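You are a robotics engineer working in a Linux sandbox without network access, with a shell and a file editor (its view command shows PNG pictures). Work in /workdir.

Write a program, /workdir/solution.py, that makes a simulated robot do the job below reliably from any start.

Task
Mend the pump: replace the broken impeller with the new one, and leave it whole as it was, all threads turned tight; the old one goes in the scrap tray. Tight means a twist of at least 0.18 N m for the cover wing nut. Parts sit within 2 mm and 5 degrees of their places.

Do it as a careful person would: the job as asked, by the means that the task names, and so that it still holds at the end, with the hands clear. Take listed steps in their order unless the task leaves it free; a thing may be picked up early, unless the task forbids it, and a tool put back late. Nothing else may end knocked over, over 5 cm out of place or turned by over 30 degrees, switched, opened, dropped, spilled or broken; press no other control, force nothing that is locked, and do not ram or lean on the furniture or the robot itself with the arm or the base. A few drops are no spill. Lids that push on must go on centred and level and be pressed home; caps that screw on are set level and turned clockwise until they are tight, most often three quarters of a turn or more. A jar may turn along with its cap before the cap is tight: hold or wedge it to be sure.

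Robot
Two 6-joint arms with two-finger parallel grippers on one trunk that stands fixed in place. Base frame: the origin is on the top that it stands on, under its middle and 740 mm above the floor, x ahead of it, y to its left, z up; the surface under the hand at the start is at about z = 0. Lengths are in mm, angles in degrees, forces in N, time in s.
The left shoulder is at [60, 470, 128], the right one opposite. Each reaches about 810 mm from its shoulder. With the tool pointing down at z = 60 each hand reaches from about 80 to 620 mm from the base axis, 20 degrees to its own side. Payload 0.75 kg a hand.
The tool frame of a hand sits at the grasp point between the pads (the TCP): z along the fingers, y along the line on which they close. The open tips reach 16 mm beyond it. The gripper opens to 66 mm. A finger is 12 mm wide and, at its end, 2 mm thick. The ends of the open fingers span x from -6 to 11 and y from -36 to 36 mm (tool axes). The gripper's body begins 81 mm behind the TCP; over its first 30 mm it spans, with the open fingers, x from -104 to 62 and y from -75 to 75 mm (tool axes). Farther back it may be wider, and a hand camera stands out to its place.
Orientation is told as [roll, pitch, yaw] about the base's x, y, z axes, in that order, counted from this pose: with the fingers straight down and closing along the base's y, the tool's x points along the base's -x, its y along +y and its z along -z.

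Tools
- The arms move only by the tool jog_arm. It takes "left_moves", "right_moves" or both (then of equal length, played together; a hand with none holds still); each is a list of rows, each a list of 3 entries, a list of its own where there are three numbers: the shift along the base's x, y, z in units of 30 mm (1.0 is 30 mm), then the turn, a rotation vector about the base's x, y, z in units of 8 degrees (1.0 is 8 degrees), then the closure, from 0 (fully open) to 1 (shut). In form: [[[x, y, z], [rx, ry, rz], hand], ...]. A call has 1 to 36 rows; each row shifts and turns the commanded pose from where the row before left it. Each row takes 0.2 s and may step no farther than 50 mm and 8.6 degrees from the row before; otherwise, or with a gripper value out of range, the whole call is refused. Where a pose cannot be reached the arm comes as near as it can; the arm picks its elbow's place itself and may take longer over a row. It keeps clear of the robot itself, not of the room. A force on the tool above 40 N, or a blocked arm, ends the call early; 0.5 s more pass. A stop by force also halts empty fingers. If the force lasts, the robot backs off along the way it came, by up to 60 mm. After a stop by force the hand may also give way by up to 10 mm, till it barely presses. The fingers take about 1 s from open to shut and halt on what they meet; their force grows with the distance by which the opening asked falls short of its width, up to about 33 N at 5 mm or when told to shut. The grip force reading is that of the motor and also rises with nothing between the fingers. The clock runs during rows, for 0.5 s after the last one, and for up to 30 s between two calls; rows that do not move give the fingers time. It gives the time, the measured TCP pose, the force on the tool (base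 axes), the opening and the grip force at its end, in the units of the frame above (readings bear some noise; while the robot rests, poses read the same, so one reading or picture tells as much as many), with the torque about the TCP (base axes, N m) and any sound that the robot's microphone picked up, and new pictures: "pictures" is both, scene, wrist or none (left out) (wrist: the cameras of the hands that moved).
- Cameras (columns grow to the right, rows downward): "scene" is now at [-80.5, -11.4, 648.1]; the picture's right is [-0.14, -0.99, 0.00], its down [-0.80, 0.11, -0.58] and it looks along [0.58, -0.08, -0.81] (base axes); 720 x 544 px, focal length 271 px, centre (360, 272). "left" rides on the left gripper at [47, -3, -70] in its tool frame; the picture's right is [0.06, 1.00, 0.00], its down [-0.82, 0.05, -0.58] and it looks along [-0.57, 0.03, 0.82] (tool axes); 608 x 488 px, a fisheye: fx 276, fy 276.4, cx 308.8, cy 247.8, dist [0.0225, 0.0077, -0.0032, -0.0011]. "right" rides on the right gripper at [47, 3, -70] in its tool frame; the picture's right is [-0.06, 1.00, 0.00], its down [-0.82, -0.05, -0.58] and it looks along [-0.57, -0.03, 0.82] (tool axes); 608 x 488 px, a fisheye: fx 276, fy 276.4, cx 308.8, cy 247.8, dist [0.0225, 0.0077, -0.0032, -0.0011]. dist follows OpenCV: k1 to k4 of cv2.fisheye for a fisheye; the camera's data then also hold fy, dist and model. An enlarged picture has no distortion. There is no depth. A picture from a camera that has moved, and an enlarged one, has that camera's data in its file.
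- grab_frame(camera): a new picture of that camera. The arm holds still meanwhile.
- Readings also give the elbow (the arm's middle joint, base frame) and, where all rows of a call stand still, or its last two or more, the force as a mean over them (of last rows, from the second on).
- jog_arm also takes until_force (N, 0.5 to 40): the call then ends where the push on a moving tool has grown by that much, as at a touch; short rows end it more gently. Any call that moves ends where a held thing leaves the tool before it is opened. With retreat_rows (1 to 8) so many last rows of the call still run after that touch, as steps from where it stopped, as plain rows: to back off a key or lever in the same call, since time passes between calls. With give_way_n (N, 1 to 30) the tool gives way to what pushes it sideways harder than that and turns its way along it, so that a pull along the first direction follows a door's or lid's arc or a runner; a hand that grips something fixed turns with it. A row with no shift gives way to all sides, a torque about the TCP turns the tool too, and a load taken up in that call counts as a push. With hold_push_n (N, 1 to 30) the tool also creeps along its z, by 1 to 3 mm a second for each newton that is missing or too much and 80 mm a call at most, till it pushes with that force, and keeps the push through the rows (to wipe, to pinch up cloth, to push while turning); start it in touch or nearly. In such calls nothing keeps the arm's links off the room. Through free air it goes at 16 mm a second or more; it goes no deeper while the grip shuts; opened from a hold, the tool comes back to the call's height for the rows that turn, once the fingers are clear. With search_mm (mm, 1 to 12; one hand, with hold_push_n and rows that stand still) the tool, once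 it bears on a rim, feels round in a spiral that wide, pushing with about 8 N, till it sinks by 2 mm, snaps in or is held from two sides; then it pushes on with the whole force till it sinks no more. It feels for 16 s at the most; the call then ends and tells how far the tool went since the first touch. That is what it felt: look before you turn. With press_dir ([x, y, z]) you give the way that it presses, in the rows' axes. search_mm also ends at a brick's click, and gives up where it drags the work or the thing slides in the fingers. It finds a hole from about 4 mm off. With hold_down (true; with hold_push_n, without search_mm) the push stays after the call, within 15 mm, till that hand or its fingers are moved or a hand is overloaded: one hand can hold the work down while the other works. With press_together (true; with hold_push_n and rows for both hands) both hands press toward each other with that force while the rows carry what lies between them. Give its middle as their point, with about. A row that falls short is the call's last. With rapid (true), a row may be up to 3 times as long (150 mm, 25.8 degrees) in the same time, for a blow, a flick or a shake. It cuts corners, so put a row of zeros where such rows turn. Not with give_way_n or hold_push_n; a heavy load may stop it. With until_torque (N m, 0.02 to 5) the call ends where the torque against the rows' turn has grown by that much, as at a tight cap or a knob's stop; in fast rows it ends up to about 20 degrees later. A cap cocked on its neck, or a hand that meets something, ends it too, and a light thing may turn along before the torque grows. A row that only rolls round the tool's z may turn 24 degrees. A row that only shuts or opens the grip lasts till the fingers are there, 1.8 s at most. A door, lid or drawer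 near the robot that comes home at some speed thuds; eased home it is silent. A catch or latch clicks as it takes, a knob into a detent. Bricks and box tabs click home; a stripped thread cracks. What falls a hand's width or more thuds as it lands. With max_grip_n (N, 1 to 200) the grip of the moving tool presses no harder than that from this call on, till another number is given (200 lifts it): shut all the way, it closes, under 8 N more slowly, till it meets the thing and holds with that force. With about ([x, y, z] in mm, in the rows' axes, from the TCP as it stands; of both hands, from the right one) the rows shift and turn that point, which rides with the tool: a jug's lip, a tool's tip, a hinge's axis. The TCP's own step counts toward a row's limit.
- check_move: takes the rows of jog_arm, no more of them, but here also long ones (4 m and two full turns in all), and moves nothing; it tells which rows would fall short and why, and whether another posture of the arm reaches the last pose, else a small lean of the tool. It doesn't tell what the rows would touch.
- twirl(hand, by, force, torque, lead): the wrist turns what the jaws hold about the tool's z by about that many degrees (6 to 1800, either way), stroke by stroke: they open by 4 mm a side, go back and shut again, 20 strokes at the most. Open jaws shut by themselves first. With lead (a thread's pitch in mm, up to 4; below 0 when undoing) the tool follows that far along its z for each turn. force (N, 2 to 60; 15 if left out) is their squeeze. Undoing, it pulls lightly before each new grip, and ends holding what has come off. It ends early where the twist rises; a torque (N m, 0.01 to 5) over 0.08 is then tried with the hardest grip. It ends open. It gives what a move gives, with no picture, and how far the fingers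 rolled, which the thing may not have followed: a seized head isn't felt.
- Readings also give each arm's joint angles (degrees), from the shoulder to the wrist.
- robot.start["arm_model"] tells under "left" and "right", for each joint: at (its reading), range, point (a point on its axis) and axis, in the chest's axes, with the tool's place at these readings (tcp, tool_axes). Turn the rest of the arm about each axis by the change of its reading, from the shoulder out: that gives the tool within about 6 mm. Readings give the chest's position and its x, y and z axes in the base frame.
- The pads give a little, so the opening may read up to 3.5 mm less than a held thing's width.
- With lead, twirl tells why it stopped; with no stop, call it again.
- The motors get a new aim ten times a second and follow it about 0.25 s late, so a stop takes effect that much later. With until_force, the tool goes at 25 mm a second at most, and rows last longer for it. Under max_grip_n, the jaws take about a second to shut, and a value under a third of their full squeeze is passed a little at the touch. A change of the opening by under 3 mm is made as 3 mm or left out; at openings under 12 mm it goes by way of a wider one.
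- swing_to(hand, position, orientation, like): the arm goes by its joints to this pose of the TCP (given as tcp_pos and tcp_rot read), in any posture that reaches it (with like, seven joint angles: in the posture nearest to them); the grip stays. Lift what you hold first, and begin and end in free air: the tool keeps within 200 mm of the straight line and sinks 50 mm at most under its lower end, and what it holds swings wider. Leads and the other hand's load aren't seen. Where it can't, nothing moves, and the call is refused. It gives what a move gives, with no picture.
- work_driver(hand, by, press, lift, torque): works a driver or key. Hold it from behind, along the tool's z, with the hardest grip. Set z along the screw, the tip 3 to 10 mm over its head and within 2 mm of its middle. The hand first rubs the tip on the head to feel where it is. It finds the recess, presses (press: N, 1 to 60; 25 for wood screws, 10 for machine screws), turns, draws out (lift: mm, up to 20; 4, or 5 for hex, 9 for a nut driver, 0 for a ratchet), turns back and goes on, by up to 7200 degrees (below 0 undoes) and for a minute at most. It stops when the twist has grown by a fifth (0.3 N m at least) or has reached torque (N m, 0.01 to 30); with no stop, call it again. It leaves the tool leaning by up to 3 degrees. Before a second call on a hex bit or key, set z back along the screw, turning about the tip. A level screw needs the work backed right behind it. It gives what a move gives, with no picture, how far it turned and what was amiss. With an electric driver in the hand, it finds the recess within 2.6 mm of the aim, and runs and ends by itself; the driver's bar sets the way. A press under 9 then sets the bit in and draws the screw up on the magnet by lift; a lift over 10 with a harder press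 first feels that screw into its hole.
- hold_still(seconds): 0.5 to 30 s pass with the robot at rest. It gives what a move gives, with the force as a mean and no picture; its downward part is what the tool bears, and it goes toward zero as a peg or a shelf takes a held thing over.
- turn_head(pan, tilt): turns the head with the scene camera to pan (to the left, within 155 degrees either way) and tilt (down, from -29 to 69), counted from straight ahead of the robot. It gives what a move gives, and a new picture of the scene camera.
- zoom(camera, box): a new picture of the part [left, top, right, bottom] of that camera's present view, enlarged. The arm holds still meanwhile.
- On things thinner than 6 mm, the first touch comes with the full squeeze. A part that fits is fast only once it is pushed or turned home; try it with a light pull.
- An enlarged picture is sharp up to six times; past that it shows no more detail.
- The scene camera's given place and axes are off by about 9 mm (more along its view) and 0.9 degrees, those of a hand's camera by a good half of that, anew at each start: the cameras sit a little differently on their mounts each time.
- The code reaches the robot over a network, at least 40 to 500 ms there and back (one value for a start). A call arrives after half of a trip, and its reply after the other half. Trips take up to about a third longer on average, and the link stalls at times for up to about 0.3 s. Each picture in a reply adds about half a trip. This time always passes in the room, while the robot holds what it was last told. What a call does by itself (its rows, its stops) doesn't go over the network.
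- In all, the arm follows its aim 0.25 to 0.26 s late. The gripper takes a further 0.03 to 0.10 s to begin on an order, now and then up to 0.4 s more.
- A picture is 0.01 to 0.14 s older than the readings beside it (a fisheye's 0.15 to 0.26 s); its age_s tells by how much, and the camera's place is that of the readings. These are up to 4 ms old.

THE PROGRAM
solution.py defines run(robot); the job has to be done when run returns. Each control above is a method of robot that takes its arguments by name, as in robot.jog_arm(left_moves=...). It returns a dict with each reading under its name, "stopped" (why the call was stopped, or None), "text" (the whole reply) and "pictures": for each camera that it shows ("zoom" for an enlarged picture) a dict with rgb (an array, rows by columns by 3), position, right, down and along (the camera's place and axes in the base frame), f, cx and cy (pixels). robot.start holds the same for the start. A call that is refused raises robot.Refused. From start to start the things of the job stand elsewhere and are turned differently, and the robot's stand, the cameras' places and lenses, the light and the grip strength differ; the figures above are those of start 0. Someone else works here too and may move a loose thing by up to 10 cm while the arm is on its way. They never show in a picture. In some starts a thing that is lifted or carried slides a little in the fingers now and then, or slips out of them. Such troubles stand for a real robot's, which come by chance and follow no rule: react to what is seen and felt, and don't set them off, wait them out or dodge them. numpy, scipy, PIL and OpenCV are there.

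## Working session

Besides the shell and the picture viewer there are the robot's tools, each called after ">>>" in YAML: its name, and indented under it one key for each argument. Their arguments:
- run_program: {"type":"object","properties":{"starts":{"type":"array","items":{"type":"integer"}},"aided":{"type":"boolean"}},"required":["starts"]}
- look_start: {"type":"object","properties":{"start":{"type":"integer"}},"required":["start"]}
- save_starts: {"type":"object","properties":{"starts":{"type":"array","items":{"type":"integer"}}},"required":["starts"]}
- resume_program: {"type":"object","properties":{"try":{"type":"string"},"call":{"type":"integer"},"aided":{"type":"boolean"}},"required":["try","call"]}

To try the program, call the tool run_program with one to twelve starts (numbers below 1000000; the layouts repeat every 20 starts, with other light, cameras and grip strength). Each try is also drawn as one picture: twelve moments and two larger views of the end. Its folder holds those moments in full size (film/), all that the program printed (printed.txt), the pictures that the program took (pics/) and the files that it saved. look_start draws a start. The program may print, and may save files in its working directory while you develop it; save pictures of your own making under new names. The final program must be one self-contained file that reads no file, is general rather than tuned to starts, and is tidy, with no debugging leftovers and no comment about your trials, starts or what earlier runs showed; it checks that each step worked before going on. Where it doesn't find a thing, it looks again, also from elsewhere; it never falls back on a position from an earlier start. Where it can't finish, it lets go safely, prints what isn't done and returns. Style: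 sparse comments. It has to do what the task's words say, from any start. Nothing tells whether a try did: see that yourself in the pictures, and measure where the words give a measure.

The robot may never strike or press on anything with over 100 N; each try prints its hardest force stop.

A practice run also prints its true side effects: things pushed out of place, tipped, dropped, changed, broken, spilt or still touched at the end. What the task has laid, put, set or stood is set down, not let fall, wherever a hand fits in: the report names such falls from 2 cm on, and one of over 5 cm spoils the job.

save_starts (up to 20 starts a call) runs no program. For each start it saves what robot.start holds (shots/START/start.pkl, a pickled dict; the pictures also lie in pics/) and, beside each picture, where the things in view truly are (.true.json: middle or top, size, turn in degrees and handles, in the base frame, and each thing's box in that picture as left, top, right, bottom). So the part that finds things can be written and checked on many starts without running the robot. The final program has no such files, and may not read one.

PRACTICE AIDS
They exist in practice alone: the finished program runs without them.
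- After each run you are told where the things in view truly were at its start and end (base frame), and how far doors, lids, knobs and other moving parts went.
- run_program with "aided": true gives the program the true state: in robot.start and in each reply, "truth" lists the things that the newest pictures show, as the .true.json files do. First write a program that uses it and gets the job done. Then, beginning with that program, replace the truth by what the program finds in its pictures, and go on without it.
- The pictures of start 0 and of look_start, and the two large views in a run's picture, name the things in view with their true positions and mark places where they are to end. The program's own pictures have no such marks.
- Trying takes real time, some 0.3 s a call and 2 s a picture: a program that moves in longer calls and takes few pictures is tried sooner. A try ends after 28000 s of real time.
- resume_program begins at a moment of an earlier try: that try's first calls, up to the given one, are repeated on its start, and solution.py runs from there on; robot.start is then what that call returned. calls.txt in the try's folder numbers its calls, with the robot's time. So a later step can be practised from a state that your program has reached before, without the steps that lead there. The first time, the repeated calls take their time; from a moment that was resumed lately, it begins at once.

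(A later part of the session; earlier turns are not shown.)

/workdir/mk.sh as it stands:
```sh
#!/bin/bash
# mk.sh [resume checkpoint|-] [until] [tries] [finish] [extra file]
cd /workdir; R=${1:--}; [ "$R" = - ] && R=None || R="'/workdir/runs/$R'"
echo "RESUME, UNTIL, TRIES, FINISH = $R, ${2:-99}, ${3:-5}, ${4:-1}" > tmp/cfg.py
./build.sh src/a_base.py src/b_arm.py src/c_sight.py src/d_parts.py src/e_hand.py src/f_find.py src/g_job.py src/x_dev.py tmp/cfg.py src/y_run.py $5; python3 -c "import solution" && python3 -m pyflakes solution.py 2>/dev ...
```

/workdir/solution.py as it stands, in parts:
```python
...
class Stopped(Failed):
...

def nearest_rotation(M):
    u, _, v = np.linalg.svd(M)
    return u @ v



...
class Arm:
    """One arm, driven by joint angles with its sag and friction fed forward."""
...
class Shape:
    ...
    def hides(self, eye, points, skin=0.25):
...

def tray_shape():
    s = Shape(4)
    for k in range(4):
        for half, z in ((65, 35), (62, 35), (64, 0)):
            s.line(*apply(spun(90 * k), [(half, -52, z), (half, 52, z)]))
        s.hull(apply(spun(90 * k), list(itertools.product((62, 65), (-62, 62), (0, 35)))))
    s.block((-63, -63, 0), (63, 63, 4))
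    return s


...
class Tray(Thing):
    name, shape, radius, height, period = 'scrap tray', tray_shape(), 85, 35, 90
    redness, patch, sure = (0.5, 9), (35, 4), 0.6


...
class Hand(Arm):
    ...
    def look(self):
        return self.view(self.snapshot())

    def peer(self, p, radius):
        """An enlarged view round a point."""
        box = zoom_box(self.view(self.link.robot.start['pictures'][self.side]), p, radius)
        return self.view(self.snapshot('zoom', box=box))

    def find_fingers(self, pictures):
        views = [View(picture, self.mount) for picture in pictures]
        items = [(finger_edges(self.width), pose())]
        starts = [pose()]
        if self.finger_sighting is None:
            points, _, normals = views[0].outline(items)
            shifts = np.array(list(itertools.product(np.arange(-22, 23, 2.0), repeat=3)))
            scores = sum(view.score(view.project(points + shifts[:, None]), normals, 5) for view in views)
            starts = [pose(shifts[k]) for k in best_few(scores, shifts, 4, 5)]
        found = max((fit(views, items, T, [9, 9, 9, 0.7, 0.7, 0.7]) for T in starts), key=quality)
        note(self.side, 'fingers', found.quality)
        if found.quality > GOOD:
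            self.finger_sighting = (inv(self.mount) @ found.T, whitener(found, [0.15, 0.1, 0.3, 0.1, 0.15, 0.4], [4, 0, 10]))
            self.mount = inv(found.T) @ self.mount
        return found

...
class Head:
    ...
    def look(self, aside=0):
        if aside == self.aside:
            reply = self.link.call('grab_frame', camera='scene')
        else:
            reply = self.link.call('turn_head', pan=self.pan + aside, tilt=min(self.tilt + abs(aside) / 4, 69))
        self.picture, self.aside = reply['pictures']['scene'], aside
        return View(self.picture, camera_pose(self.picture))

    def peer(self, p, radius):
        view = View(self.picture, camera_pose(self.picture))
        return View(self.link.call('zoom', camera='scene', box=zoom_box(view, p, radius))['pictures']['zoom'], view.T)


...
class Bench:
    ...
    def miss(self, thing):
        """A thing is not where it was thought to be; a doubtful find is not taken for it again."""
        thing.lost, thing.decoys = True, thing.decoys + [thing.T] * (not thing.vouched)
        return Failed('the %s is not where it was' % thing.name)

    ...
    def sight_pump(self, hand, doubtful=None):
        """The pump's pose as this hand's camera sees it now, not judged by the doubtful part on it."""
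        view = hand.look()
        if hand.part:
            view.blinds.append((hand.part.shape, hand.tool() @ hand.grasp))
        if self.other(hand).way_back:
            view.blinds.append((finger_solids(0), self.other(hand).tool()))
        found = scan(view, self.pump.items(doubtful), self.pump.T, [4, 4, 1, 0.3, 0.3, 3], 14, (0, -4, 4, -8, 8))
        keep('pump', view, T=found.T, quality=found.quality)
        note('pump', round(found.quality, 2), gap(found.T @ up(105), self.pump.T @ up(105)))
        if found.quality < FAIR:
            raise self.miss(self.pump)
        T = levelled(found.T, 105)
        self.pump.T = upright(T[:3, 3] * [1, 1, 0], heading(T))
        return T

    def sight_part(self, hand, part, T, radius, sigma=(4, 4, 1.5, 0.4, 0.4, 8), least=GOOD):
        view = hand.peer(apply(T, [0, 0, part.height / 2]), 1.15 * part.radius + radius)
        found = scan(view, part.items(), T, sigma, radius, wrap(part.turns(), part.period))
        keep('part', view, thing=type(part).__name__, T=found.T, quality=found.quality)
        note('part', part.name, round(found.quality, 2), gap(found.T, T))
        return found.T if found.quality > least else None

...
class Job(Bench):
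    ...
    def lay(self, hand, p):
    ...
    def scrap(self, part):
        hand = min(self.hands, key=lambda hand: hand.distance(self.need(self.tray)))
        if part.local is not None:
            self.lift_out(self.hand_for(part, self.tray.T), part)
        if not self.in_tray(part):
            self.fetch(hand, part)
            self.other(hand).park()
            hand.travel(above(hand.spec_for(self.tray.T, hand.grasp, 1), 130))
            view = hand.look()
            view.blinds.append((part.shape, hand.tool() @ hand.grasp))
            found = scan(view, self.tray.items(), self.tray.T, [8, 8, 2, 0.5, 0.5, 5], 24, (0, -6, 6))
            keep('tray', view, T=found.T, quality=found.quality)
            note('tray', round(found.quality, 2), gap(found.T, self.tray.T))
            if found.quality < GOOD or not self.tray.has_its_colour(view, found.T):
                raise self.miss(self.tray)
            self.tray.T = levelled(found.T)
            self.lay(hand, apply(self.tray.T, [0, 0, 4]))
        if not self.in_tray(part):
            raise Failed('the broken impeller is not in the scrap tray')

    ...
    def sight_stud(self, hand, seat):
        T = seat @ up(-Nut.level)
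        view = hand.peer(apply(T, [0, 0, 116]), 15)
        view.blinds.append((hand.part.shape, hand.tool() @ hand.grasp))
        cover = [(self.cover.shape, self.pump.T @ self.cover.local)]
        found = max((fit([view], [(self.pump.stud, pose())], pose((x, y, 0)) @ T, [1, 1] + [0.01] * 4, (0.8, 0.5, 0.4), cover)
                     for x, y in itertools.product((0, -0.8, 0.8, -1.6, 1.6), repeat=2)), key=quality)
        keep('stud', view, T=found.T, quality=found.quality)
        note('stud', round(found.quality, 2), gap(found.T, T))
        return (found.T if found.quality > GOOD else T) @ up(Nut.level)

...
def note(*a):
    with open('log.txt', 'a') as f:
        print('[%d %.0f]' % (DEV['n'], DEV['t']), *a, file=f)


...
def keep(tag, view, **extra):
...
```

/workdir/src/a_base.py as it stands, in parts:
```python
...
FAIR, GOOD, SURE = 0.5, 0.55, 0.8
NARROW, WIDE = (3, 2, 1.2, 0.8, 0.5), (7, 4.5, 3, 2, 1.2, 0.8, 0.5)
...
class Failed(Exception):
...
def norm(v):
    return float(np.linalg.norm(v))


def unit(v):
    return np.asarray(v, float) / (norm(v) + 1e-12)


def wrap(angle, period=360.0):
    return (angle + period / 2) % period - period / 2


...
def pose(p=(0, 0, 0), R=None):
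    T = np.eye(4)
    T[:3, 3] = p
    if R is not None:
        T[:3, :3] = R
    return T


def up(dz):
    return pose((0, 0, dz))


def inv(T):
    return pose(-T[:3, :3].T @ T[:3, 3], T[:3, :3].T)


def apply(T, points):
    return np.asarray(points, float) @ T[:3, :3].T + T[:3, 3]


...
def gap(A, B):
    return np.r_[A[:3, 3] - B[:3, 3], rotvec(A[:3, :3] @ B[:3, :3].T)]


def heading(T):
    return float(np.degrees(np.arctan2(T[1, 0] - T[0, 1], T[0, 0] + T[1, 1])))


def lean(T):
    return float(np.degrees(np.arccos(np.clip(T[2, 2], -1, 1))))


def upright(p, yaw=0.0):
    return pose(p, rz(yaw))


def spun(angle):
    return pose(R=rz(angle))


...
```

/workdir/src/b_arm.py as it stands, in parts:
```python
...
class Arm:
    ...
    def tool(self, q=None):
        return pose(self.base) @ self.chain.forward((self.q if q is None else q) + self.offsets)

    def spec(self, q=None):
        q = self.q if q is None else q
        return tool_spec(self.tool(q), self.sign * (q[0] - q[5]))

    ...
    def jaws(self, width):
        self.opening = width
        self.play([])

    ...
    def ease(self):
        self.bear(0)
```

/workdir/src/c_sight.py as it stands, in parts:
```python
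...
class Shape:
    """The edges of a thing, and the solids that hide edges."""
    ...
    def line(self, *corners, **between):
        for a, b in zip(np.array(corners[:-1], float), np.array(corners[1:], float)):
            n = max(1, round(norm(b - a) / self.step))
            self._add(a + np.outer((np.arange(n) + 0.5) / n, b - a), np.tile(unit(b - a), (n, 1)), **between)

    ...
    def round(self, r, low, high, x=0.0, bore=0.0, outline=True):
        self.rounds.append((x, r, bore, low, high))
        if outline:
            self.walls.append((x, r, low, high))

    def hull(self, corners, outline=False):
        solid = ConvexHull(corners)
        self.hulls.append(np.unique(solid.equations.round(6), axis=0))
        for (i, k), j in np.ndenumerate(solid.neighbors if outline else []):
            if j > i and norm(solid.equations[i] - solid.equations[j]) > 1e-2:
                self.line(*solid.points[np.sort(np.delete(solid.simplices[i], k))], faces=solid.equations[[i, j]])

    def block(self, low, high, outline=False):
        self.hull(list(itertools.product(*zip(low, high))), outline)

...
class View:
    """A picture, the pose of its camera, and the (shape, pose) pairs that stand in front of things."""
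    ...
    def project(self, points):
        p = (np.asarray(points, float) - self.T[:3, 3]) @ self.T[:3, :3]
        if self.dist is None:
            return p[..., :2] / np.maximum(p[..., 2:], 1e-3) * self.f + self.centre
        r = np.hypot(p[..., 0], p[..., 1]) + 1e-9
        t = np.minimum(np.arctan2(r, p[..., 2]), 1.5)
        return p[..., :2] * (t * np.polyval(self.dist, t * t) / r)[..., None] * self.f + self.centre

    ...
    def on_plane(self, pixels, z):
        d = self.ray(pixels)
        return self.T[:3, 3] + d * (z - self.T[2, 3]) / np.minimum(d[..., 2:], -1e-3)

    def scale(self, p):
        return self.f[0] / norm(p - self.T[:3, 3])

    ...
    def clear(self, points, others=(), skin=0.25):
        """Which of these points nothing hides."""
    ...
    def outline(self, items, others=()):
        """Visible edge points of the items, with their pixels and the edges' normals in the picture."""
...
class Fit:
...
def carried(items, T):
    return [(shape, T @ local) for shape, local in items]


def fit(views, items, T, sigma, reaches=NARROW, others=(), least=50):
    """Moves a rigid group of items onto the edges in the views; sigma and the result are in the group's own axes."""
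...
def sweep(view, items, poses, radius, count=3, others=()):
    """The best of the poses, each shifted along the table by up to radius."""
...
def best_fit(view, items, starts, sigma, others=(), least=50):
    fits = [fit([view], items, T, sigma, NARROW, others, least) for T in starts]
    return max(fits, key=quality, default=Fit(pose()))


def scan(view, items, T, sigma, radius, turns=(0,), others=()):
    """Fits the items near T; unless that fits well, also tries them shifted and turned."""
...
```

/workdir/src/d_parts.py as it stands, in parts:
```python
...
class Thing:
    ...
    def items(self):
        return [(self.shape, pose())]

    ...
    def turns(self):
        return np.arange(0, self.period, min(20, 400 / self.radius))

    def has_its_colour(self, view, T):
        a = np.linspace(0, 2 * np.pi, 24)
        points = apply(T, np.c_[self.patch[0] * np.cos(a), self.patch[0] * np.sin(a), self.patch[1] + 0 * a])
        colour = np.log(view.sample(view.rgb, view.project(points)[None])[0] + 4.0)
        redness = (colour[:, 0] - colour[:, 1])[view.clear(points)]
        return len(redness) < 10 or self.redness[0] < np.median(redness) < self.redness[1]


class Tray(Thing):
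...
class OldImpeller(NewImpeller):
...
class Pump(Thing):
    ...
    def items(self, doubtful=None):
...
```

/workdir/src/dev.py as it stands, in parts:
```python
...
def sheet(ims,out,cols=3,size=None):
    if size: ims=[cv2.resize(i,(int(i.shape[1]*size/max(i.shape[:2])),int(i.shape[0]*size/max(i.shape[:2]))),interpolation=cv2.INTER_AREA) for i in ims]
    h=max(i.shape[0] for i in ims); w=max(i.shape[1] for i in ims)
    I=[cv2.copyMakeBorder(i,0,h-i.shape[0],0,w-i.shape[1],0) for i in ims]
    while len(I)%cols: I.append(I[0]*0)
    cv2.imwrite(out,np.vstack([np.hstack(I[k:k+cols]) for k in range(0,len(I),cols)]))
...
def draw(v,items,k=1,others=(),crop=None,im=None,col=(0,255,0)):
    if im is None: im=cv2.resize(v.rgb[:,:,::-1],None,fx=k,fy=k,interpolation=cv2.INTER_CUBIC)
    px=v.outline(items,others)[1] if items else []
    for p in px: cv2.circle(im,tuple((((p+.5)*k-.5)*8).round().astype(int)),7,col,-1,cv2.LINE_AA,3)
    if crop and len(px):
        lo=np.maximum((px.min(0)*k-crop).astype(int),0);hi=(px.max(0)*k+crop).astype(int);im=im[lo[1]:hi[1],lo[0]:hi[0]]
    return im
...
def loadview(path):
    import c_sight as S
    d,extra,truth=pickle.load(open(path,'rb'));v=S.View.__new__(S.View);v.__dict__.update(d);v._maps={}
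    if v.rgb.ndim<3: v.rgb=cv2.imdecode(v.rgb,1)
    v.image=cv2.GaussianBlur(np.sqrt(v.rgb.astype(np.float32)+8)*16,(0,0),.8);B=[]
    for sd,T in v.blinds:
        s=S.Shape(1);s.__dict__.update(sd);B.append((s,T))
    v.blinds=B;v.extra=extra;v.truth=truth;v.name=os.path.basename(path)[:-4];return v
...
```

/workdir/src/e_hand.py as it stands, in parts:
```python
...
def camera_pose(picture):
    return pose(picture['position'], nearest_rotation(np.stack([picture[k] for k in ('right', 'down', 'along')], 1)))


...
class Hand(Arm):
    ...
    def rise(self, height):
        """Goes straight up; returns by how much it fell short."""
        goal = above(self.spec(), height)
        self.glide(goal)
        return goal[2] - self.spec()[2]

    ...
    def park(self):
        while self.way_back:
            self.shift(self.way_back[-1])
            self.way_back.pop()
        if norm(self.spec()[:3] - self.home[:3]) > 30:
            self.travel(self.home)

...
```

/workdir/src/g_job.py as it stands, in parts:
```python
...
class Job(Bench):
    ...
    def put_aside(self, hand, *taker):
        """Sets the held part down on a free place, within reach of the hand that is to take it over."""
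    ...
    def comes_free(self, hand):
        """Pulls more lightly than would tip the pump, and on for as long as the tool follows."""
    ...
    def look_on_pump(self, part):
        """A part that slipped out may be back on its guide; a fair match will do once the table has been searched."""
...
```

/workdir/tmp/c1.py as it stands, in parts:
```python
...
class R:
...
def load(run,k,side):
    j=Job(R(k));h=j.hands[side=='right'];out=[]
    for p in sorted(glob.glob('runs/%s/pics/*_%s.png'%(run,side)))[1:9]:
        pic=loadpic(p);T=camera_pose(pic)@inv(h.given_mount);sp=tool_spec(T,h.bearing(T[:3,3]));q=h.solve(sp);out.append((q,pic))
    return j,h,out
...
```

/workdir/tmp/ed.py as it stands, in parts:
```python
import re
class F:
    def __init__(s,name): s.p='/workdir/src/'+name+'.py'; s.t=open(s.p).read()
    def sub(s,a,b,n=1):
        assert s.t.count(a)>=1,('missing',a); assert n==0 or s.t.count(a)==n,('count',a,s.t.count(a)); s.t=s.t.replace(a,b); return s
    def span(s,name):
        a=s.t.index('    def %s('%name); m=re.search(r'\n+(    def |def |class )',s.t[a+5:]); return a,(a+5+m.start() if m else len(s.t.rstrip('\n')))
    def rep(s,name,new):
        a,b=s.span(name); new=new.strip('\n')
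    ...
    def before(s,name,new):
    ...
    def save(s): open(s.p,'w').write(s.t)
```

```bash
cd /workdir; ./lg 045_start98 0 100000 "trim |crept|examine|settled" | grep -B8 -A8 "pulled aside" | cut -c1-170; echo; ./lg 045_start95 0 100000 "trim |crept|examine|settled" | grep -B5 -A4 -E "part .* 0\.(5|6)[0-9]* \[" | cut -c1-170 | head -60; echo; grep examine runs/045_start90/log.txt | awk '{print $4,$5}' | uniq -c;  grep examine runs/045_start90/log.txt | awk '{for(i=1;i<=NF;i++) if ($i ~ /\]$/ && i>3) {if ($(i+1)>0.45) print; break}}' | cut -c1-140 | head -30
```

```text
[811 1160] stroke -91 14.5 [1.13 0.2 -0.4 -0.13 -0.17] 0.02 3 z 5.32
[814 1165] part wing nut 0.94 [-0.11 0.06 -0.2 0.16 0.03 0.33]
[820 1174] stroke -180 14.5 [-0.38 -0.14 -0.37 0.06 0.03] 0.03 1 z 4.87
[823 1178] part wing nut 0.98 [-0.37 -0.12 0.16 0.14 0.01 0.39]
[829 1187] stroke -181 14.5 [0.7 0.84 -0.53 0.16 -0.02] 0.04 1 z 4.53
[832 1192] part wing nut 0.95 [-0.48 1.1 0.17 0.13 0.01 0.91]
[839 1202] stroke -181 14.5 [0.48 1.12 -0.21 0.2 0.03] 0.06 2 z 4.20
[842 1206] part wing nut 0.96 [-0.49 0.98 -0.19 0.12 0.06 0.75]
[849 1216] pulled aside [1. 3.95 -0.1 0.77 0.28 -180.78]
[849 1216] stroke -181 14.5 [1. 3.95 -0.1 0.77 0.28] 0.1 2 z 3.51
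[852 1221] part wing nut 0.93 [-1.77 2.76 0.16 0.12 0.07 1.24]
[861 1233] stroke -181 14.5 [0.44 0.69 -0.69 0.07 0.1] 0.03 4 z 3.16
[864 1237] part wing nut 0.96 [-0.09 0.33 -0.13 0.11 0.08 -0.01]
[873 1249] stroke -180 14.5 [0.34 0.42 -0.55 0.02 -0.01] 0.01 4 z 2.53
[876 1254] part wing nut 0.97 [-0.53 0.53 -0.2 0.13 0.05 0.45]
[882 1263] stroke -180 14.5 [0.45 0.5 -0.4 0.03 0.02] 0.03 1 z 1.83
[885 1267] part wing nut 0.98 [0.2 0.18 0.14 0.12 0.01 0.35]

[411 543] grip broken impeller 16.5 [0.23 0.11 -0.75 0.14 0. 0.07] 0
[415 546] held broken impeller 0.93 [-0.3 0.32 -0.09 -0.03 -0.59 0.23] width 16.5
[417 550] tray 0.84 [3.17 -0.03 -1.66 1.84 -1.08 -0.45]
[419 553] held broken impeller 0.83 [0.29 0. -0.29 -0.07 0.15 -0.26] width 16.5
[422 556] lay broken impeller [0.86 -0.18 2.95 -0.05 -0.22 0.13]
[426 558] part broken impeller 0.55 [0.82 -1.19 0.45 -0.32 -0.28 5.59]
[426 558] STEP 7 fit the new impeller wall 1085
[429 567] part new impeller 0.92 [-2.2 3.86 3.24 0.23 -0.33 -0.23]
[434 573] grip new impeller 16.2 [-0.7 -0.79 -0.82 -0.42 0.44 -0.01] 0
[439 580] held new impeller 0.89 [-0.27 -0.25 -0.02 0.05 -0.45 -0.12] width 16.2

      1 pump [164.99
    168 scrap tray
      1 new impeller
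[6 8] examine pump [164.99  52.5    2.  ] 0.94 [168.79  50.54  -2.52] -95 True
[8 8] examine scrap tray [259.16 251.66   2.  ] 0.48 [256.06 251.67   3.72] 80 True
[9 8] examine scrap tray [247.91 236.66   2.  ] 0.48 [256.18 251.95   3.62] 80 True
[11 8] examine scrap tray [160.   0.   2.] 0.6 [163.56  33.51  -5.77] 85 False
[13 8] examine scrap tray [260. 100.   2.] 0.48 [277.25 100.68  13.14] -2 False
[14 8] examine scrap tray [360.   0.   2.] 0.46 [419.82 -43.51  -6.48] 90 False
[26 8] examine scrap tray [ 160. -200.    2.] 0.47 [ 224.27 -196.8   -12.3 ] 3 False
[27 8] examine scrap tray [ 360. -200.    2.] 0.49 [ 315.48 -188.46  -10.56] 3 False
[29 8] examine scrap tray [ 460. -100.    2.] 0.5 [ 461.15 -148.5     0.51] 83 False
[30 8] examine scrap tray [460. 100.   2.] 0.5 [470.27  82.65  -1.02] 90 False
[34 8] examine scrap tray [ 460. -200.    2.] 0.47 [ 467.62 -147.99    1.89] 83 False
[36 8] examine scrap tray [ 260. -300.    2.] 0.5 [ 320.65 -294.84   -9.76] 3 False
[37 8] examine scrap tray [260. 300.   2.] 0.48 [256.25 251.86   3.4 ] 80 True
[42 8] examine scrap tray [ 360. -300.    2.] 0.5 [ 320.11 -294.53   -9.14] 3 False
[65 104] examine scrap tray [252.63 249.22   2.  ] 0.48 [251.95 252.78   1.49] 80 True
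[66 104] examine scrap tray [241.24 237.83   2.  ] 0.5 [254.79 253.8   -1.92] 83 True
[68 104] examine scrap tray [160.   0.   2.] 0.59 [159.81  35.47  -5.15] 85 False
[70 104] examine scrap tray [260. 100.   2.] 0.49 [280.63 105.34  -0.4 ] 0 False
[78 104] examine scrap tray [260. 200.   2.] 0.54 [247.05 234.04   5.85] 82 True
[79 104] examine scrap tray [460.   0.   2.] 0.47 [455.16 -42.79   4.34] 88 False
[91 104] examine scrap tray [ 460. -200.    2.] 0.46 [ 456.67 -145.16    3.2 ] 82 False
[93 104] examine scrap tray [ 260. -300.    2.] 0.47 [ 316.73 -294.31  -10.73] 3 False
[94 104] examine scrap tray [260. 300.   2.] 0.48 [252.1  252.71   1.27] 80 True
[99 104] examine scrap tray [ 360. -300.    2.] 0.47 [ 316.93 -294.45  -10.91] 3 False
[122 196] examine scrap tray [261.83 250.34   2.  ] 0.48 [259.41 249.24   4.49] 80 True
[123 196] examine scrap tray [258.13 231.83   2.  ] 0.58 [262.55 234.    -2.94] 82 True
[125 196] examine scrap tray [160.   0.   2.] 0.5 [163.25  30.74   0.42] 85 False
[135 196] examine scrap tray [260. 200.   2.] 0.49 [259.53 249.48   4.35] 80 True
[141 196] examine scrap tray [ 360. -200.    2.] 0.5 [ 313.2  -195.21   -4.28] 3 False
[143 196] examine scrap tray [ 460. -100.    2.] 0.5 [ 460.92 -149.15    2.22] 85 False
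```

```bash
cd /workdir; cat > tmp/k1.py <<'EOF'
from c1 import *
ims=[]
for r,n,th in (('045_start90','0008_examine',Tray()),('045_start90','0123_examine',Tray()),('045_start95','0417_tray',Tray()),('045_start95','0426_part',OldImpeller())):
    v=loadview('runs/%s/views/%s.pkl'%(r,n))
    ims.append(draw(v,carried(th.items(),v.extra['T']))); ims.append(draw(v,carried(th.items(),pose((999,999,0)))) if 0 else v.rgb)
sheet(ims,'tmp/a.jpg',4,450)
EOF
python3 tmp/k1.py; for r in runs/04[345]_* runs/038_*; do echo -n "${r#runs/} "; grep "examine scrap" $r/log.txt | grep True | sed 's/\[[^]]*\]//g' | awk '{print $4}' | sort -r | head -1 | tr '\n' ' '; grep -c "examine scrap" $r/log.txt | tr '\n' ' '; grep "\] tray" $r/log.txt | awk '{print $4}' | tr '\n' ' '; grep -A8 "\] tray" $r/log.txt | grep -c xxxx >/dev/null; grep "part broken" $r/log.txt | tail -1 | awk '{print $6}'; done
```

```text
043_start117 0.86 1 0.85 0.96
043_start76 0.56 57 0.94 0.93
043_start79 0.7 1 043_start80 0.66 1 0.96 0.95
043_start81 0.71 1 0.95 0.92
043_start82 0.64 1 0.99 0.95
043_start83 0.66 3 1.0 0.94
043_start84 0.77 1 0.81 0.77
043_start85 0.59 58 0.99 0.53
043_start86 0.69 1 0.96 0.93
043_start87 0.89 1 0.96 0.95
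043_start97 0.81 1 0.99 0.94
044_start121 0.83 1 0.96 0.92
044_start137 0.82 1 1.0 0.92
044_start79 0.7 1 0.33
045_start105 0.61 22 0.96 0.93
045_start88 0.78 1 0.96 0.94
045_start89 0.63 1 0.84 0.89
045_start90 0.58 168 0.95 0.93
045_start91 0.78 1 0.95 0.93
045_start92 0.82 1 1.0 0.93
045_start93 0.74 1 0.98 0.95
045_start94 0.79 1 0.98 0.92
045_start95 0.61 1 0.84 0.55
045_start96 0.74 1 1.0 0.91
045_start98 0.67 1 0.99 0.92
045_start99 0.76 1 0.95 0.91
038_start54 0.69 1 0.99 0.92
038_start55 0.73 1 0.99 0.97
038_start56 0.6 1 0.82 0.94
038_start57 0.81 1 1.0 0.92
038_start58 0.75 1 1.0 0.95
038_start59 0.6 2 0.94 0.93
038_start60 0.71 1 0.81 0.93
038_start61 0.8 1 0.91 0.93
038_start62 0.78 1 0.99 0.95
038_start65 0.6 3 0.88 0.93
038_start66 0.89 1 0.99 0.92
038_start75 0.74 1 0.84 0.96
```

View /workdir/tmp/a.jpg

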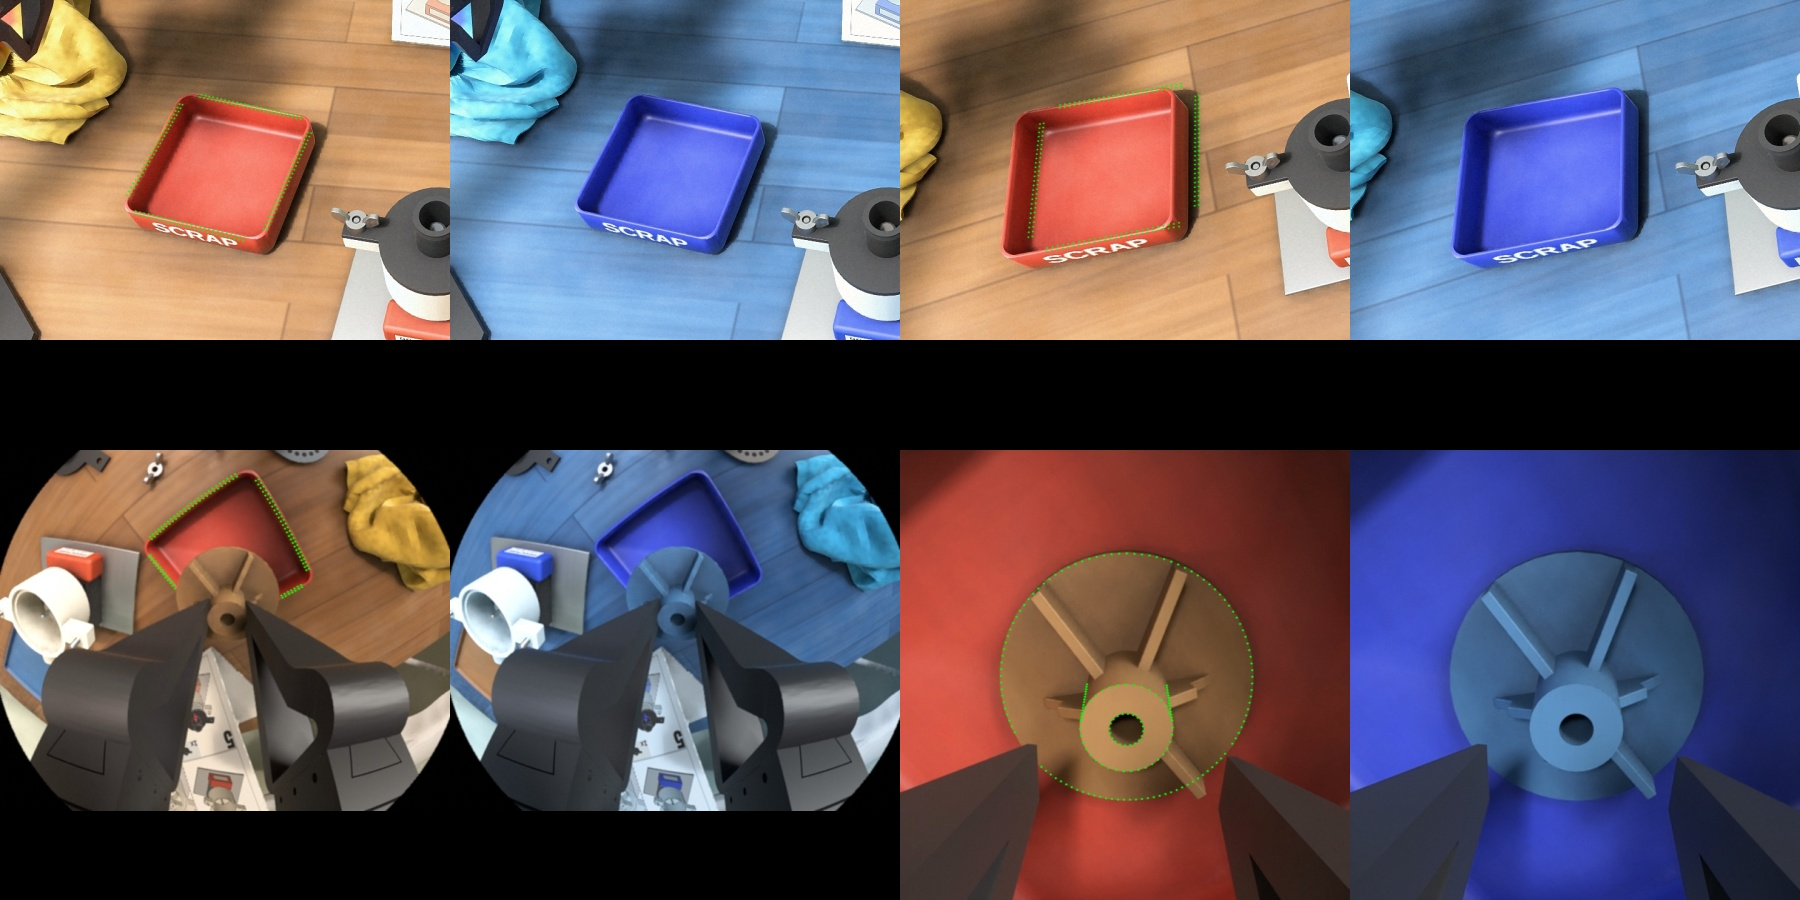

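```bash
cd /workdir; cat > tmp/k3.py <<'EOF'
from c1 import *
import re
V=[]
for r in sorted(glob.glob('runs/04[345]_*')+glob.glob('runs/038_*')):
    fs=sorted(glob.glob(r+'/views/*_examine.pkl'))
    for f in fs[:4]:
        e=pickle.load(open(f,'rb'))[1]
        if e['thing']=='Tray':
            v=loadview(f)
            if Tray().has_its_colour(v,e['T']): V.append((r[5:],v)); break
H=[(f[5:16],loadview(f)) for f in sorted(glob.glob('runs/04[45]_*/views/*_tray.pkl'))]
def model(lines,wall=(62,65),low=None):
    s=Shape(4)
    for k in range(4):
        for half,z in lines: s.line(*apply(spun(90*k),[(half,-50,z),(half,50,z)]))
        s.hull(apply(spun(90*k),list(itertools.product(wall,(-62,62),(0,35)))))
    s.block((-62,-62,0),(62,62,4))
    return s
for name,m in (('now',Tray.shape),('outer',model([(65,35)])),('outer+foot',model([(65,35),(65,0)])),('outer+foot2',model([(65,35),(65,1.5)])),('all',model([(65,35),(62.5,35),(65,0)])),('mid+foot',model([(64,35),(64,0)],(62,64))),('two+foot',model([(65,35),(63,35),(65,1)]))):
    out=[]
    for r,v in V:
        T=v.extra['T']
        out.append(max(fit([v],[(m,pose())],T,[10,10,8,1,1,8],re_).quality for re_ in (NARROW,WIDE)))
    o2=[fit([v],[(m,pose())],v.extra['T'],[8,8,2,.5,.5,5]).quality for r,v in H]
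    print(name.ljust(12),len(out),np.percentile(out,[0,10,25,50,100]).round(2),np.percentile(o2,[0,25,50,100]).round(2))
EOF
python3 tmp/k3.py
```

```text
now          39 [0.52 0.6  0.66 0.71 0.9 ] [0.83 0.94 0.96 1.  ]
outer        39 [0.82 0.86 0.93 0.96 1.  ] [0.87 0.93 0.97 1.  ]
outer+foot   39 [0.55 0.65 0.76 0.83 1.  ] [0.87 0.93 0.97 1.  ]
outer+foot2  39 [0.55 0.69 0.76 0.87 1.  ] [0.87 0.93 0.97 1.  ]
all          39 [0.45 0.59 0.67 0.73 0.87] [0.81 0.9  0.96 1.  ]
mid+foot     39 [0.6  0.73 0.79 0.85 0.99] [0.66 0.92 0.99 1.  ]
two+foot     39 [0.44 0.69 0.73 0.79 0.93] [0.64 0.65 0.76 0.95]
```

```bash
cd /workdir; cat > tmp/k4.py <<'EOF'
from c1 import *
o=OldImpeller()
fs=['runs/045_start95/views/0426_part.pkl']+[f for f in sorted(glob.glob('runs/043_start85/views/*_part.pkl')) if (lambda e:e['thing']=='OldImpeller' and e['quality']<.7)(pickle.load(open(f,'rb'))[1])]
for f in fs:
    v=loadview(f);T=v.extra['T'];print(f,v.extra['quality'],T[:3,3],lean(T),v.scale(T[:3,3]))
    for dz in (-3,-1.5,0,1.5,3):
        d=unit(v.T[:3,3]-T[:3,3])*dz
        a=fit([v],o.items(),pose(d)@T,(4,4,1.5,.4,.4,8));b=fit([v],o.items(),pose(d)@T,(4,4,1.5,2,2,8));print(dz,round(a.quality,2),gap(a.T,T),round(b.quality,2),gap(b.T,T))
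EOF
python3 tmp/k4.py
```

```text
runs/045_start95/views/0426_part.pkl 0.5515463917525774 [361.26 245.5    2.79] 0.4262261573566006 5.726564203538199
-3 0.32 [ 0.64 -0.3  -1.41  0.07 -0.25 -4.44] 0.31 [ 0.83 -0.41 -1.94  0.1  -0.23 -1.08]
-1.5 0.44 [ 0.26 -0.13 -0.61  0.06 -0.08 -3.71] 0.47 [ 0.27 -0.14 -0.64  0.05 -0.07 -3.13]
0 0.97 [-0.3   0.2   0.98 -0.05 -0.17 -1.03] 0.97 [-0.31  0.2   0.99 -0.06 -0.17 -0.74]
1.5 0.97 [-0.31  0.21  0.99 -0.06 -0.16 -0.08] 0.97 [-0.31  0.2   0.99 -0.06 -0.17  0.  ]
3 0.97 [-0.31  0.2   1.   -0.06 -0.16  0.07] 0.97 [-0.31  0.21  1.   -0.06 -0.17  0.12]
runs/043_start85/views/0511_part.pkl 0.5255102040816326 [343.92 247.94   3.6 ] 0.42189514015316004 5.745180196690089
-3 0.53 [ 0.34 -0.17 -0.57  0.06 -0.32 -3.65] 0.33 [ 0.57 -0.31 -1.28  0.21 -0.3  -2.93]
-1.5 0.43 [ 0.2  -0.13 -0.57  0.07  0.02  2.01] 0.44 [ 0.15 -0.1  -0.39  0.08 -0.04 -3.89]
0 0.94 [-0.35  0.29  1.2  -0.17 -0.13  2.12] 0.94 [-0.37  0.31  1.25 -0.16 -0.15 -0.05]
1.5 0.94 [-0.37  0.31  1.25 -0.16 -0.14 -0.  ] 0.94 [-0.37  0.31  1.25 -0.16 -0.15  0.09]
3 0.94 [-0.37  0.31  1.26 -0.16 -0.14  0.01] 0.94 [-0.37  0.31  1.26 -0.16 -0.14 -0.02]
```

```bash
cd /workdir; cat > tmp/e1.py <<'EOF'
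from ed import F
d=F('d_parts')
d.sub("""        for half, z in ((65, 35), (62, 35), (64, 0)):
            s.line(*apply(spun(90 * k), [(half, -52, z), (half, 52, z)]))
        s.hull(apply(spun(90 * k), list(itertools.product((62, 65), (-62, 62), (0, 35)))))
    s.block((-63, -63, 0), (63, 63, 4))
""","""        s.line(*apply(spun(90 * k), [(65, -52, 35), (65, 52, 35)]))
        s.hull(apply(spun(90 * k), list(itertools.product((62, 65), (-62, 62), (0, 35)))))
""")
d.sub("redness, patch, sure = (0.5, 9), (35, 4), 0.6","redness, patch = (0.5, 9), (35, 4)")
d.sub("redness, patch, floor, sure = (-9, 9), (0, 0), 0, 0.75","redness, patch, floor = (-9, 9), (0, 0), 0")
d.sub("84, 8.1, 3, 30, 16.5","84, 8.1, 4.5, 30, 16.5")
d.save()
F('a_base').sub("FAIR, GOOD, SURE = 0.5, 0.55, 0.8","FAIR, GOOD, CLEAR, SURE = 0.5, 0.55, 0.75, 0.8").save()
F('f_find').sub("thing.sure","CLEAR",2).save()
F('e_hand').sub("fits[0].quality < 0.75","fits[0].quality < CLEAR").save()
c=F('c_sight')
c.sub('''def scan(view, items, T, sigma, radius, turns=(0,), others=()):
    """Fits the items near T; unless that fits well, also tries them shifted and turned."""
    found = fit([view], items, T, sigma, others=others)
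    if found.quality < SURE:
        starts = [found.T] + sweep(view, items, [T @ spun(angle) for angle in turns], radius, others=others)
        found = max(found, best_fit(view, items, starts, sigma, others), key=quality)
    return found
''','''def scan(view, items, T, sigma, radius, turns):
    """Fits the items near T; unless that fits well, also tries them shifted and turned, then higher and lower."""
    found = fit([view], items, T, sigma)
    if found.quality < SURE:
        starts = [found.T] + sweep(view, items, [T @ spun(angle) for angle in turns], radius)
        found = max(found, best_fit(view, items, starts, sigma), key=quality)
    if found.quality < 0.65:
        found = max(found, best_fit(view, items, [found.T @ up(dz) for dz in (-1.5, 1.5)], sigma), key=quality)
    return found
''')
c.sub('''def best_fit(view, items, starts, sigma, others=(), least=50):
    fits = [fit([view], items, T, sigma, NARROW, others, least) for T in starts]
    return max(fits, key=quality, default=Fit(pose()))
''','''def best_fit(view, items, starts, sigma, least=50):
    return max((fit([view], items, T, sigma, least=least) for T in starts), key=quality)
''')
c.save()
g=F('g_job')
g.sub("""            hand.rise(goal[2] + clear - hand.spec()[2])
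        raise Failed('the %s does not go on' % part.name)
""","""            if hand.rise(goal[2] + clear - hand.spec()[2]) > 10:
                raise Failed('the %s sticks' % part.name)
        self.put_aside(hand)
        raise Failed('the %s does not go on' % part.name)
""")
g.sub("""                return True
        hand.ease()
        return not self.comes_free(hand)
""","""                return True
            if norm(hand.force) > 32:
                break
        hand.ease()
        return not self.comes_free(hand)
""")
g.rep('recover','''
    def check_load(self, hand):
        """Finds out whether the held part has slipped out, or has become fast on the pump."""
        part, T = hand.part, hand.tool() @ hand.grasp
        off = gap(T, self.pump.T @ part.seat)
        hand.jaws(0)
        if hand.width < part.width - 5:
            part.T, part.lost, hand.part = upright(T[:3, 3] * [1, 1, 0]), True, None
            part.fell, part.missing = norm(part.T[:3, 3] - self.pump.T[:3, 3]) < 130, False
        elif norm(off[:2]) < 12 and off[2] < part.entry + 2 and not self.comes_free(hand):
            part.local, hand.part = inv(self.pump.T) @ T, None

    def recover(self):
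        """After a mishap: notes what has been dropped, lets go of what is fixed, and comes clear."""
        for hand in sorted(self.hands, key=lambda hand: bool(hand.way_back)):
            if hand.part and hand.part.local is None:
                self.check_load(hand)
            else:
                hand.part = None
            if hand.way_back:
                hand.park()
            elif hand.spec()[2] < 170:
                hand.ease()
                if not hand.part and hand.opening == 0:
                    hand.jaws(hand.width + 14)
                hand.rise(175 - hand.spec()[2])
        for part in self.parts:
            if part.lost and part.fell:
                self.look_on_pump(part)
''')
g.save()
EOF
python3 tmp/e1.py; ./mk.sh - 99 5 1
cat > tmp/k5.py <<'EOF'
from c1 import *
import json
t=Tray()
for k in sorted(int(p.split('/')[1]) for p in glob.glob('shots/*/start.pkl')):
    st=R(k).start;pic=st['pictures']['scene'];v=View(pic,camera_pose(pic))
    tj=json.load(open(glob.glob('shots/%d/pics/*scene*.true.json'%k)[0]))
    tj=tj if isinstance(tj,list) else tj.get('things',tj)
    tr=[x for x in tj if x.get('name')=='scrap tray']
    p=np.array(tr[0].get('middle') or tr[0].get('top')) if tr else np.zeros(3)
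    poses=[upright((250,y,0),a) for y in (-220,220) for a in range(0,90,12)]
    L=sweep(v,t.items(),poses,220,12)
    print(k,[(i,int(norm(T[:2,3]-p[:2]))) for i,T in enumerate(L) if t.has_its_colour(v,T)])
EOF
python3 tmp/k5.py 2>&1 | tail -45
```

```text
0 [(0, 6), (1, 22), (4, 28)]
1 [(0, 21), (1, 20), (2, 35)]
2 [(0, 15), (1, 10), (2, 24), (3, 29)]
3 [(0, 20), (1, 18), (2, 11), (5, 6)]
4 [(0, 16), (1, 25), (2, 19), (3, 9)]
5 [(0, 30), (1, 27), (2, 12), (4, 22), (5, 16), (7, 31)]
6 [(0, 13), (1, 13), (2, 1), (9, 27)]
7 [(0, 7), (1, 20)]
8 [(0, 17), (1, 31), (10, 39)]
9 [(0, 16), (1, 13)]
10 [(0, 15), (1, 24), (3, 27)]
11 [(0, 10), (1, 28), (2, 31), (3, 15)]
12 [(0, 5), (1, 23), (2, 13)]
13 [(0, 12), (1, 12), (2, 17)]
14 [(0, 15), (1, 29)]
15 [(0, 26), (1, 10), (2, 25), (4, 14), (9, 51), (11, 52)]
16 [(0, 5), (1, 21), (2, 27)]
17 [(0, 16), (1, 29), (2, 43), (3, 29), (5, 49)]
18 [(0, 8), (1, 27), (2, 43), (11, 34)]
19 [(0, 22), (1, 37), (2, 32), (3, 33)]
```

```bash
cd /workdir; cat > tmp/k6.py <<'EOF'
from c1 import *
import re
t=Tray()
num=lambda s:[float(x) for x in re.findall(r'-?\d+\.?\d*(?:e-?\d+)?',s)]
for r in sorted(glob.glob('runs/04[345]_*')):
    tv=glob.glob(r+'/views/*_tray.pkl')
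    if not tv: continue
    true=pickle.load(open(tv[0],'rb'))[1]['T'];out=[]
    L=[l for l in open(r+'/log.txt') if 'examine scrap' in l][:14]
    for i,l in enumerate(L):
        n=int(l[1:].split()[0]);c=np.array(num(l.split('tray')[1])[:3]);v=loadview(r+'/views/%04d_examine.pkl'%n)
        radius=20 if c[0]%10 else 55
        starts=sweep(v,t.items(),[upright(c,a) for a in t.turns()],radius,4)
        least=max(50,.7*len(v.outline(carried(t.items(),upright(c)))[0]))
        f=max((fit([v],t.items(),T,[10,10,8,1,1,8],re_,(),least) for T in starts for re_ in (NARROW,WIDE)),key=quality,default=Fit(pose()))
        m=np.array([0,0,21.]);p=v.on_plane(v.project(apply(f.T,m)),21)-m
        if t.has_its_colour(v,f.T): out.append('%.2f/%d/%d'%(f.quality,norm(p[:2]-true[:2,3]),wrap(heading(f.T)-heading(true),90)))
    hv=loadview(tv[0]);res=[]
    for d in ((18,0),(0,-18),(-14,14)):
        f=scan(hv,t.items(),pose((*d,0))@true@spun(3),[8,8,2,.5,.5,5],24,(0,-6,6));res.append('%.2f/%.0f'%(f.quality,norm(gap(f.T,true)[:3])))
    print(r[5:],' '.join(out),'|',' '.join(res))
EOF
python3 tmp/k6.py
```

```text
043_start117 0.96/1/0 | 0.91/17 0.97/5 0.65/3
043_start76 0.89/7/1 0.92/7/1 0.84/9/0 0.90/8/0 0.37/37/0 | 1.00/6 1.00/6 1.00/6
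043_start80 0.99/6/0 | 0.99/5 0.85/13 0.99/5
043_start81 0.98/7/1 | 0.93/5 0.94/5 0.97/8
043_start82 0.98/6/0 | 0.86/16 0.96/6 1.00/5
043_start83 0.98/8/0 0.99/8/0 0.97/7/0 | 0.81/17 0.99/6 0.99/6
043_start84 0.93/0/0 | 0.82/18 0.96/3 0.96/3
043_start85 0.90/3/-1 0.88/3/-1 0.99/3/0 0.38/62/0 | 0.83/17 1.00/5 0.68/3
043_start86 0.88/7/0 | 0.91/15 0.92/15 0.99/5
043_start87 0.89/5/0 | 1.00/5 0.91/15 0.93/15
043_start97 0.99/1/0 | 0.96/16 0.97/6 0.99/8
044_start121 1.00/1/0 | 0.97/5 0.97/5 0.97/5
044_start137 0.96/5/0 | 0.93/14 0.95/15 0.62/15
045_start105 1.00/1/0 0.62/13/0 0.40/68/0 | 0.83/18 0.86/17 0.97/5
045_start88 0.85/4/1 | 0.90/15 1.00/6 0.90/15
045_start89 1.00/2/0 | 0.81/18 1.00/9 1.00/9
045_start90 0.88/5/0 0.90/5/0 0.98/3/0 | 0.76/5 0.96/5 0.97/5
045_start91 0.84/5/0 | 0.79/17 0.68/2 0.66/2
045_start92 1.00/2/0 | 0.91/14 1.00/6 0.95/3
045_start93 1.00/2/0 | 0.84/14 0.97/5 0.97/5
045_start94 0.98/1/0 | 0.99/6 0.74/17 0.99/6
045_start95 1.00/3/0 | 1.00/3 1.00/3 1.00/3
045_start96 0.99/2/0 | 1.00/5 1.00/5 1.00/5
045_start98 0.83/6/0 | 0.81/18 0.78/8 0.65/3
045_start99 0.90/5/0 | 0.81/16 0.62/4 0.62/4
```

```bash
cd /workdir; cat > tmp/k7.py <<'EOF'
from c1 import *
t=Tray();rng=np.random.default_rng(0)
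def model(lines):
    s=Shape(4)
    for k in range(4):
        for half,z in lines: s.line(*apply(spun(90*k),[(half,-52,z),(half,52,z)]))
        s.hull(apply(spun(90*k),list(itertools.product((62,65),(-62,62),(0,35)))))
    return s
H=[loadview(f) for f in sorted(glob.glob('runs/04[45]_*/views/*_tray.pkl')+glob.glob('runs/038_*/views/*_tray.pkl'))]
for name,m in (('outer',model([(65,35)])),('two',model([(65,35),(62,35)]))):
    rng=np.random.default_rng(0);R_=[]
    for v in H:
        true=v.extra['T']
        for d in (4,8,8,16,25,35,50,70):
            a=rng.uniform(0,6.28);T=pose((d*np.cos(a),d*np.sin(a),0))@upright(true[:3,3]*[1,1,0],heading(true)+rng.normal()*1.5)
            f=scan(v,[(m,pose())],T,[8,8,1,.3,.3,5],24,(0,-6,6))
            R_.append((d,f.quality*t.has_its_colour(v,f.T),np.abs(apply(inv(true),f.T[:3,3])[:2]).max()))
    R_=np.array(R_);near=R_[:,0]<=8
    print(name,'near q',np.percentile(R_[near,1],[0,5,50]).round(2),'err',np.percentile(R_[near,2],[50,95,100]).round(1))
    for th in (.55,.65,.75): print('   ',th,'bad accepted',((R_[:,1]>th)&(R_[:,2]>28)).sum(),'of',(R_[:,0]>28).sum(),'near rejected',(R_[near,1]<th).sum())
EOF
python3 tmp/k7.py
```

```text
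outer near q [0.64 0.77 0.94] err [ 2.2 14.7 17.7]
    0.55 bad accepted 7 of 78 near rejected 0
    0.65 bad accepted 4 of 78 near rejected 1
    0.75 bad accepted 0 of 78 near rejected 4
two near q [0.52 0.61 0.93] err [ 0.9  6.5 14.2]
    0.55 bad accepted 3 of 78 near rejected 1
    0.65 bad accepted 0 of 78 near rejected 6
    0.75 bad accepted 0 of 78 near rejected 12
```

```bash
cd /workdir; sed -i "s/f=scan(v,\[(m,pose())\],T,\[8,8,1,.3,.3,5\],24,(0,-6,6))/it=[(m,pose())];f=best_fit(v,it,[T]+sweep(v,it,[T@spun(a) for a in (0,-4,4)],24,10),[8,8,1,.3,.3,5]);f=best_fit(v,it,[f.T],[8,8,1,.3,.3,5])/" tmp/k7.py; python3 tmp/k7.py
```

```text
outer near q [0.59 0.81 0.96] err [ 2.1 16.8 17.7]
    0.55 bad accepted 7 of 78 near rejected 0
    0.65 bad accepted 2 of 78 near rejected 1
    0.75 bad accepted 0 of 78 near rejected 4
two near q [0.51 0.73 0.95] err [ 0.9  3.4 10.9]
    0.55 bad accepted 3 of 78 near rejected 1
    0.65 bad accepted 0 of 78 near rejected 1
    0.75 bad accepted 0 of 78 near rejected 5
```

```bash
cd /workdir; cat > tmp/e1.py <<'EOF'
from ed import F
d=F('d_parts')
d.sub("def tray_shape():","def tray_shape(*rims):")
d.sub("""        s.line(*apply(spun(90 * k), [(65, -52, 35), (65, 52, 35)]))
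""","""        for half in rims:
            s.line(*apply(spun(90 * k), [(half, -52, 35), (half, 52, 35)]))
""")
d.sub("'scrap tray', tray_shape(), 85","'scrap tray', tray_shape(65), 85")
d.sub("redness, patch = (0.5, 9), (35, 4)","redness, patch, close_up = (0.5, 9), (35, 4), tray_shape(65, 62)")
d.save()
g=F('g_job')
a=g.t.index("            view = hand.look()\n            view.blinds.append((part.shape"); b=g.t.index("            self.lay(hand, apply(self.tray.T")
g.t=g.t[:a]+"            self.sight_tray(hand)\n"+g.t[b:]
g.save()
f=F('f_find')
f.sub("""        view = hand.look()
        if hand.part:
            view.blinds.append((hand.part.shape, hand.tool() @ hand.grasp))
""","""        view = hand.past_load(hand.look())
""")
f.before('sight_part','''
    def sight_tray(self, hand):
        view, items = hand.past_load(hand.look()), [(self.tray.close_up, pose())]
        starts = [self.tray.T] + sweep(view, items, [self.tray.T @ spun(angle) for angle in (0, -4, 4)], 24, 10)
        found = best_fit(view, items, starts, [8, 8, 1, 0.3, 0.3, 5])
        keep('tray', view, T=found.T, quality=found.quality)
        note('tray', round(found.quality, 2), gap(found.T, self.tray.T))
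        if found.quality < 0.62 or not self.tray.has_its_colour(view, found.T):
            raise self.miss(self.tray)
        self.tray.T = on_table(found.T)
''')
f.sub("""        self.pump.T = upright(T[:3, 3] * [1, 1, 0], heading(T))
""","""        self.pump.T = on_table(T)
""")
f.save()
g=F('g_job')
g.sub("""        view = hand.peer(apply(T, [0, 0, 116]), 15)
        view.blinds.append((hand.part.shape, hand.tool() @ hand.grasp))
""","""        view = hand.past_load(hand.peer(apply(T, [0, 0, 116]), 15))
""")
g.sub("upright(T[:3, 3] * [1, 1, 0]), True, None","on_table(T), True, None")
g.save()
F('e_hand').before('find_fingers','''
    def past_load(self, view):
        """The view, less what the held part hides."""
        if self.part:
            view.blinds.append((self.part.shape, self.tool() @ self.grasp))
        return view
''').save()
F('a_base').sub('''def nearest_rotation(M):''','''def on_table(T):
    return upright(T[:3, 3] * [1, 1, 0], heading(T))


def nearest_rotation(M):''').save()
EOF
python3 tmp/e1.py; ./mk.sh - 99 5 1; grep -n "best_fit(" solution.py; sed -n '/def scrap/,/def in_tray/p' solution.py; cat > tmp/xk.py <<'EOF'
_bear = Arm.bear
INJ = {'cap': 0, 'nut': 0}
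def bear(self, force, turn=0.0, tip=(0, 0, 0)):
    r = _bear(self, force, turn, tip)
    if isinstance(self.part, Cap) and self.part.local is None and 'snap' in self.link.heard and not INJ['cap']:
        INJ['cap'] = 1; note('INJ stop cap'); self.aim = None; raise Stopped('injected')
    if isinstance(self.part, Nut) and self.part.local is None and force == -3.5 and turn:
        INJ['nut'] += 1
        if INJ['nut'] in (1, 7): note('INJ stop nut'); self.aim = None; raise Stopped('injected')
    return r
Arm.bear = bear
EOF
./mk.sh - 99 5 1 tmp/xk.py
```

```text
618:def best_fit(view, items, starts, sigma, least=50):
627:        found = max(found, best_fit(view, items, starts, sigma), key=quality)
629:        found = max(found, best_fit(view, items, [found.T @ up(dz) for dz in (-1.5, 1.5)], sigma), key=quality)
1097:            better = best_fit(view, items, [found.T] + starts, [3, 2, 3, 0.7, 3, 8], least=least)
1215:        found = best_fit(view, items, starts, [8, 8, 1, 0.3, 0.3, 5])
    def scrap(self, part):
        hand = min(self.hands, key=lambda hand: hand.distance(self.need(self.tray)))
        if part.local is not None:
            self.lift_out(self.hand_for(part, self.tray.T), part)
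        if not self.in_tray(part):
            self.fetch(hand, part)
            self.other(hand).park()
            hand.travel(above(hand.spec_for(self.tray.T, hand.grasp, 1), 130))
            self.sight_tray(hand)
            self.lay(hand, apply(self.tray.T, [0, 0, 4]))
        if not self.in_tray(part):
            raise Failed('the broken impeller is not in the scrap tray')

    def in_tray(self, part):
```

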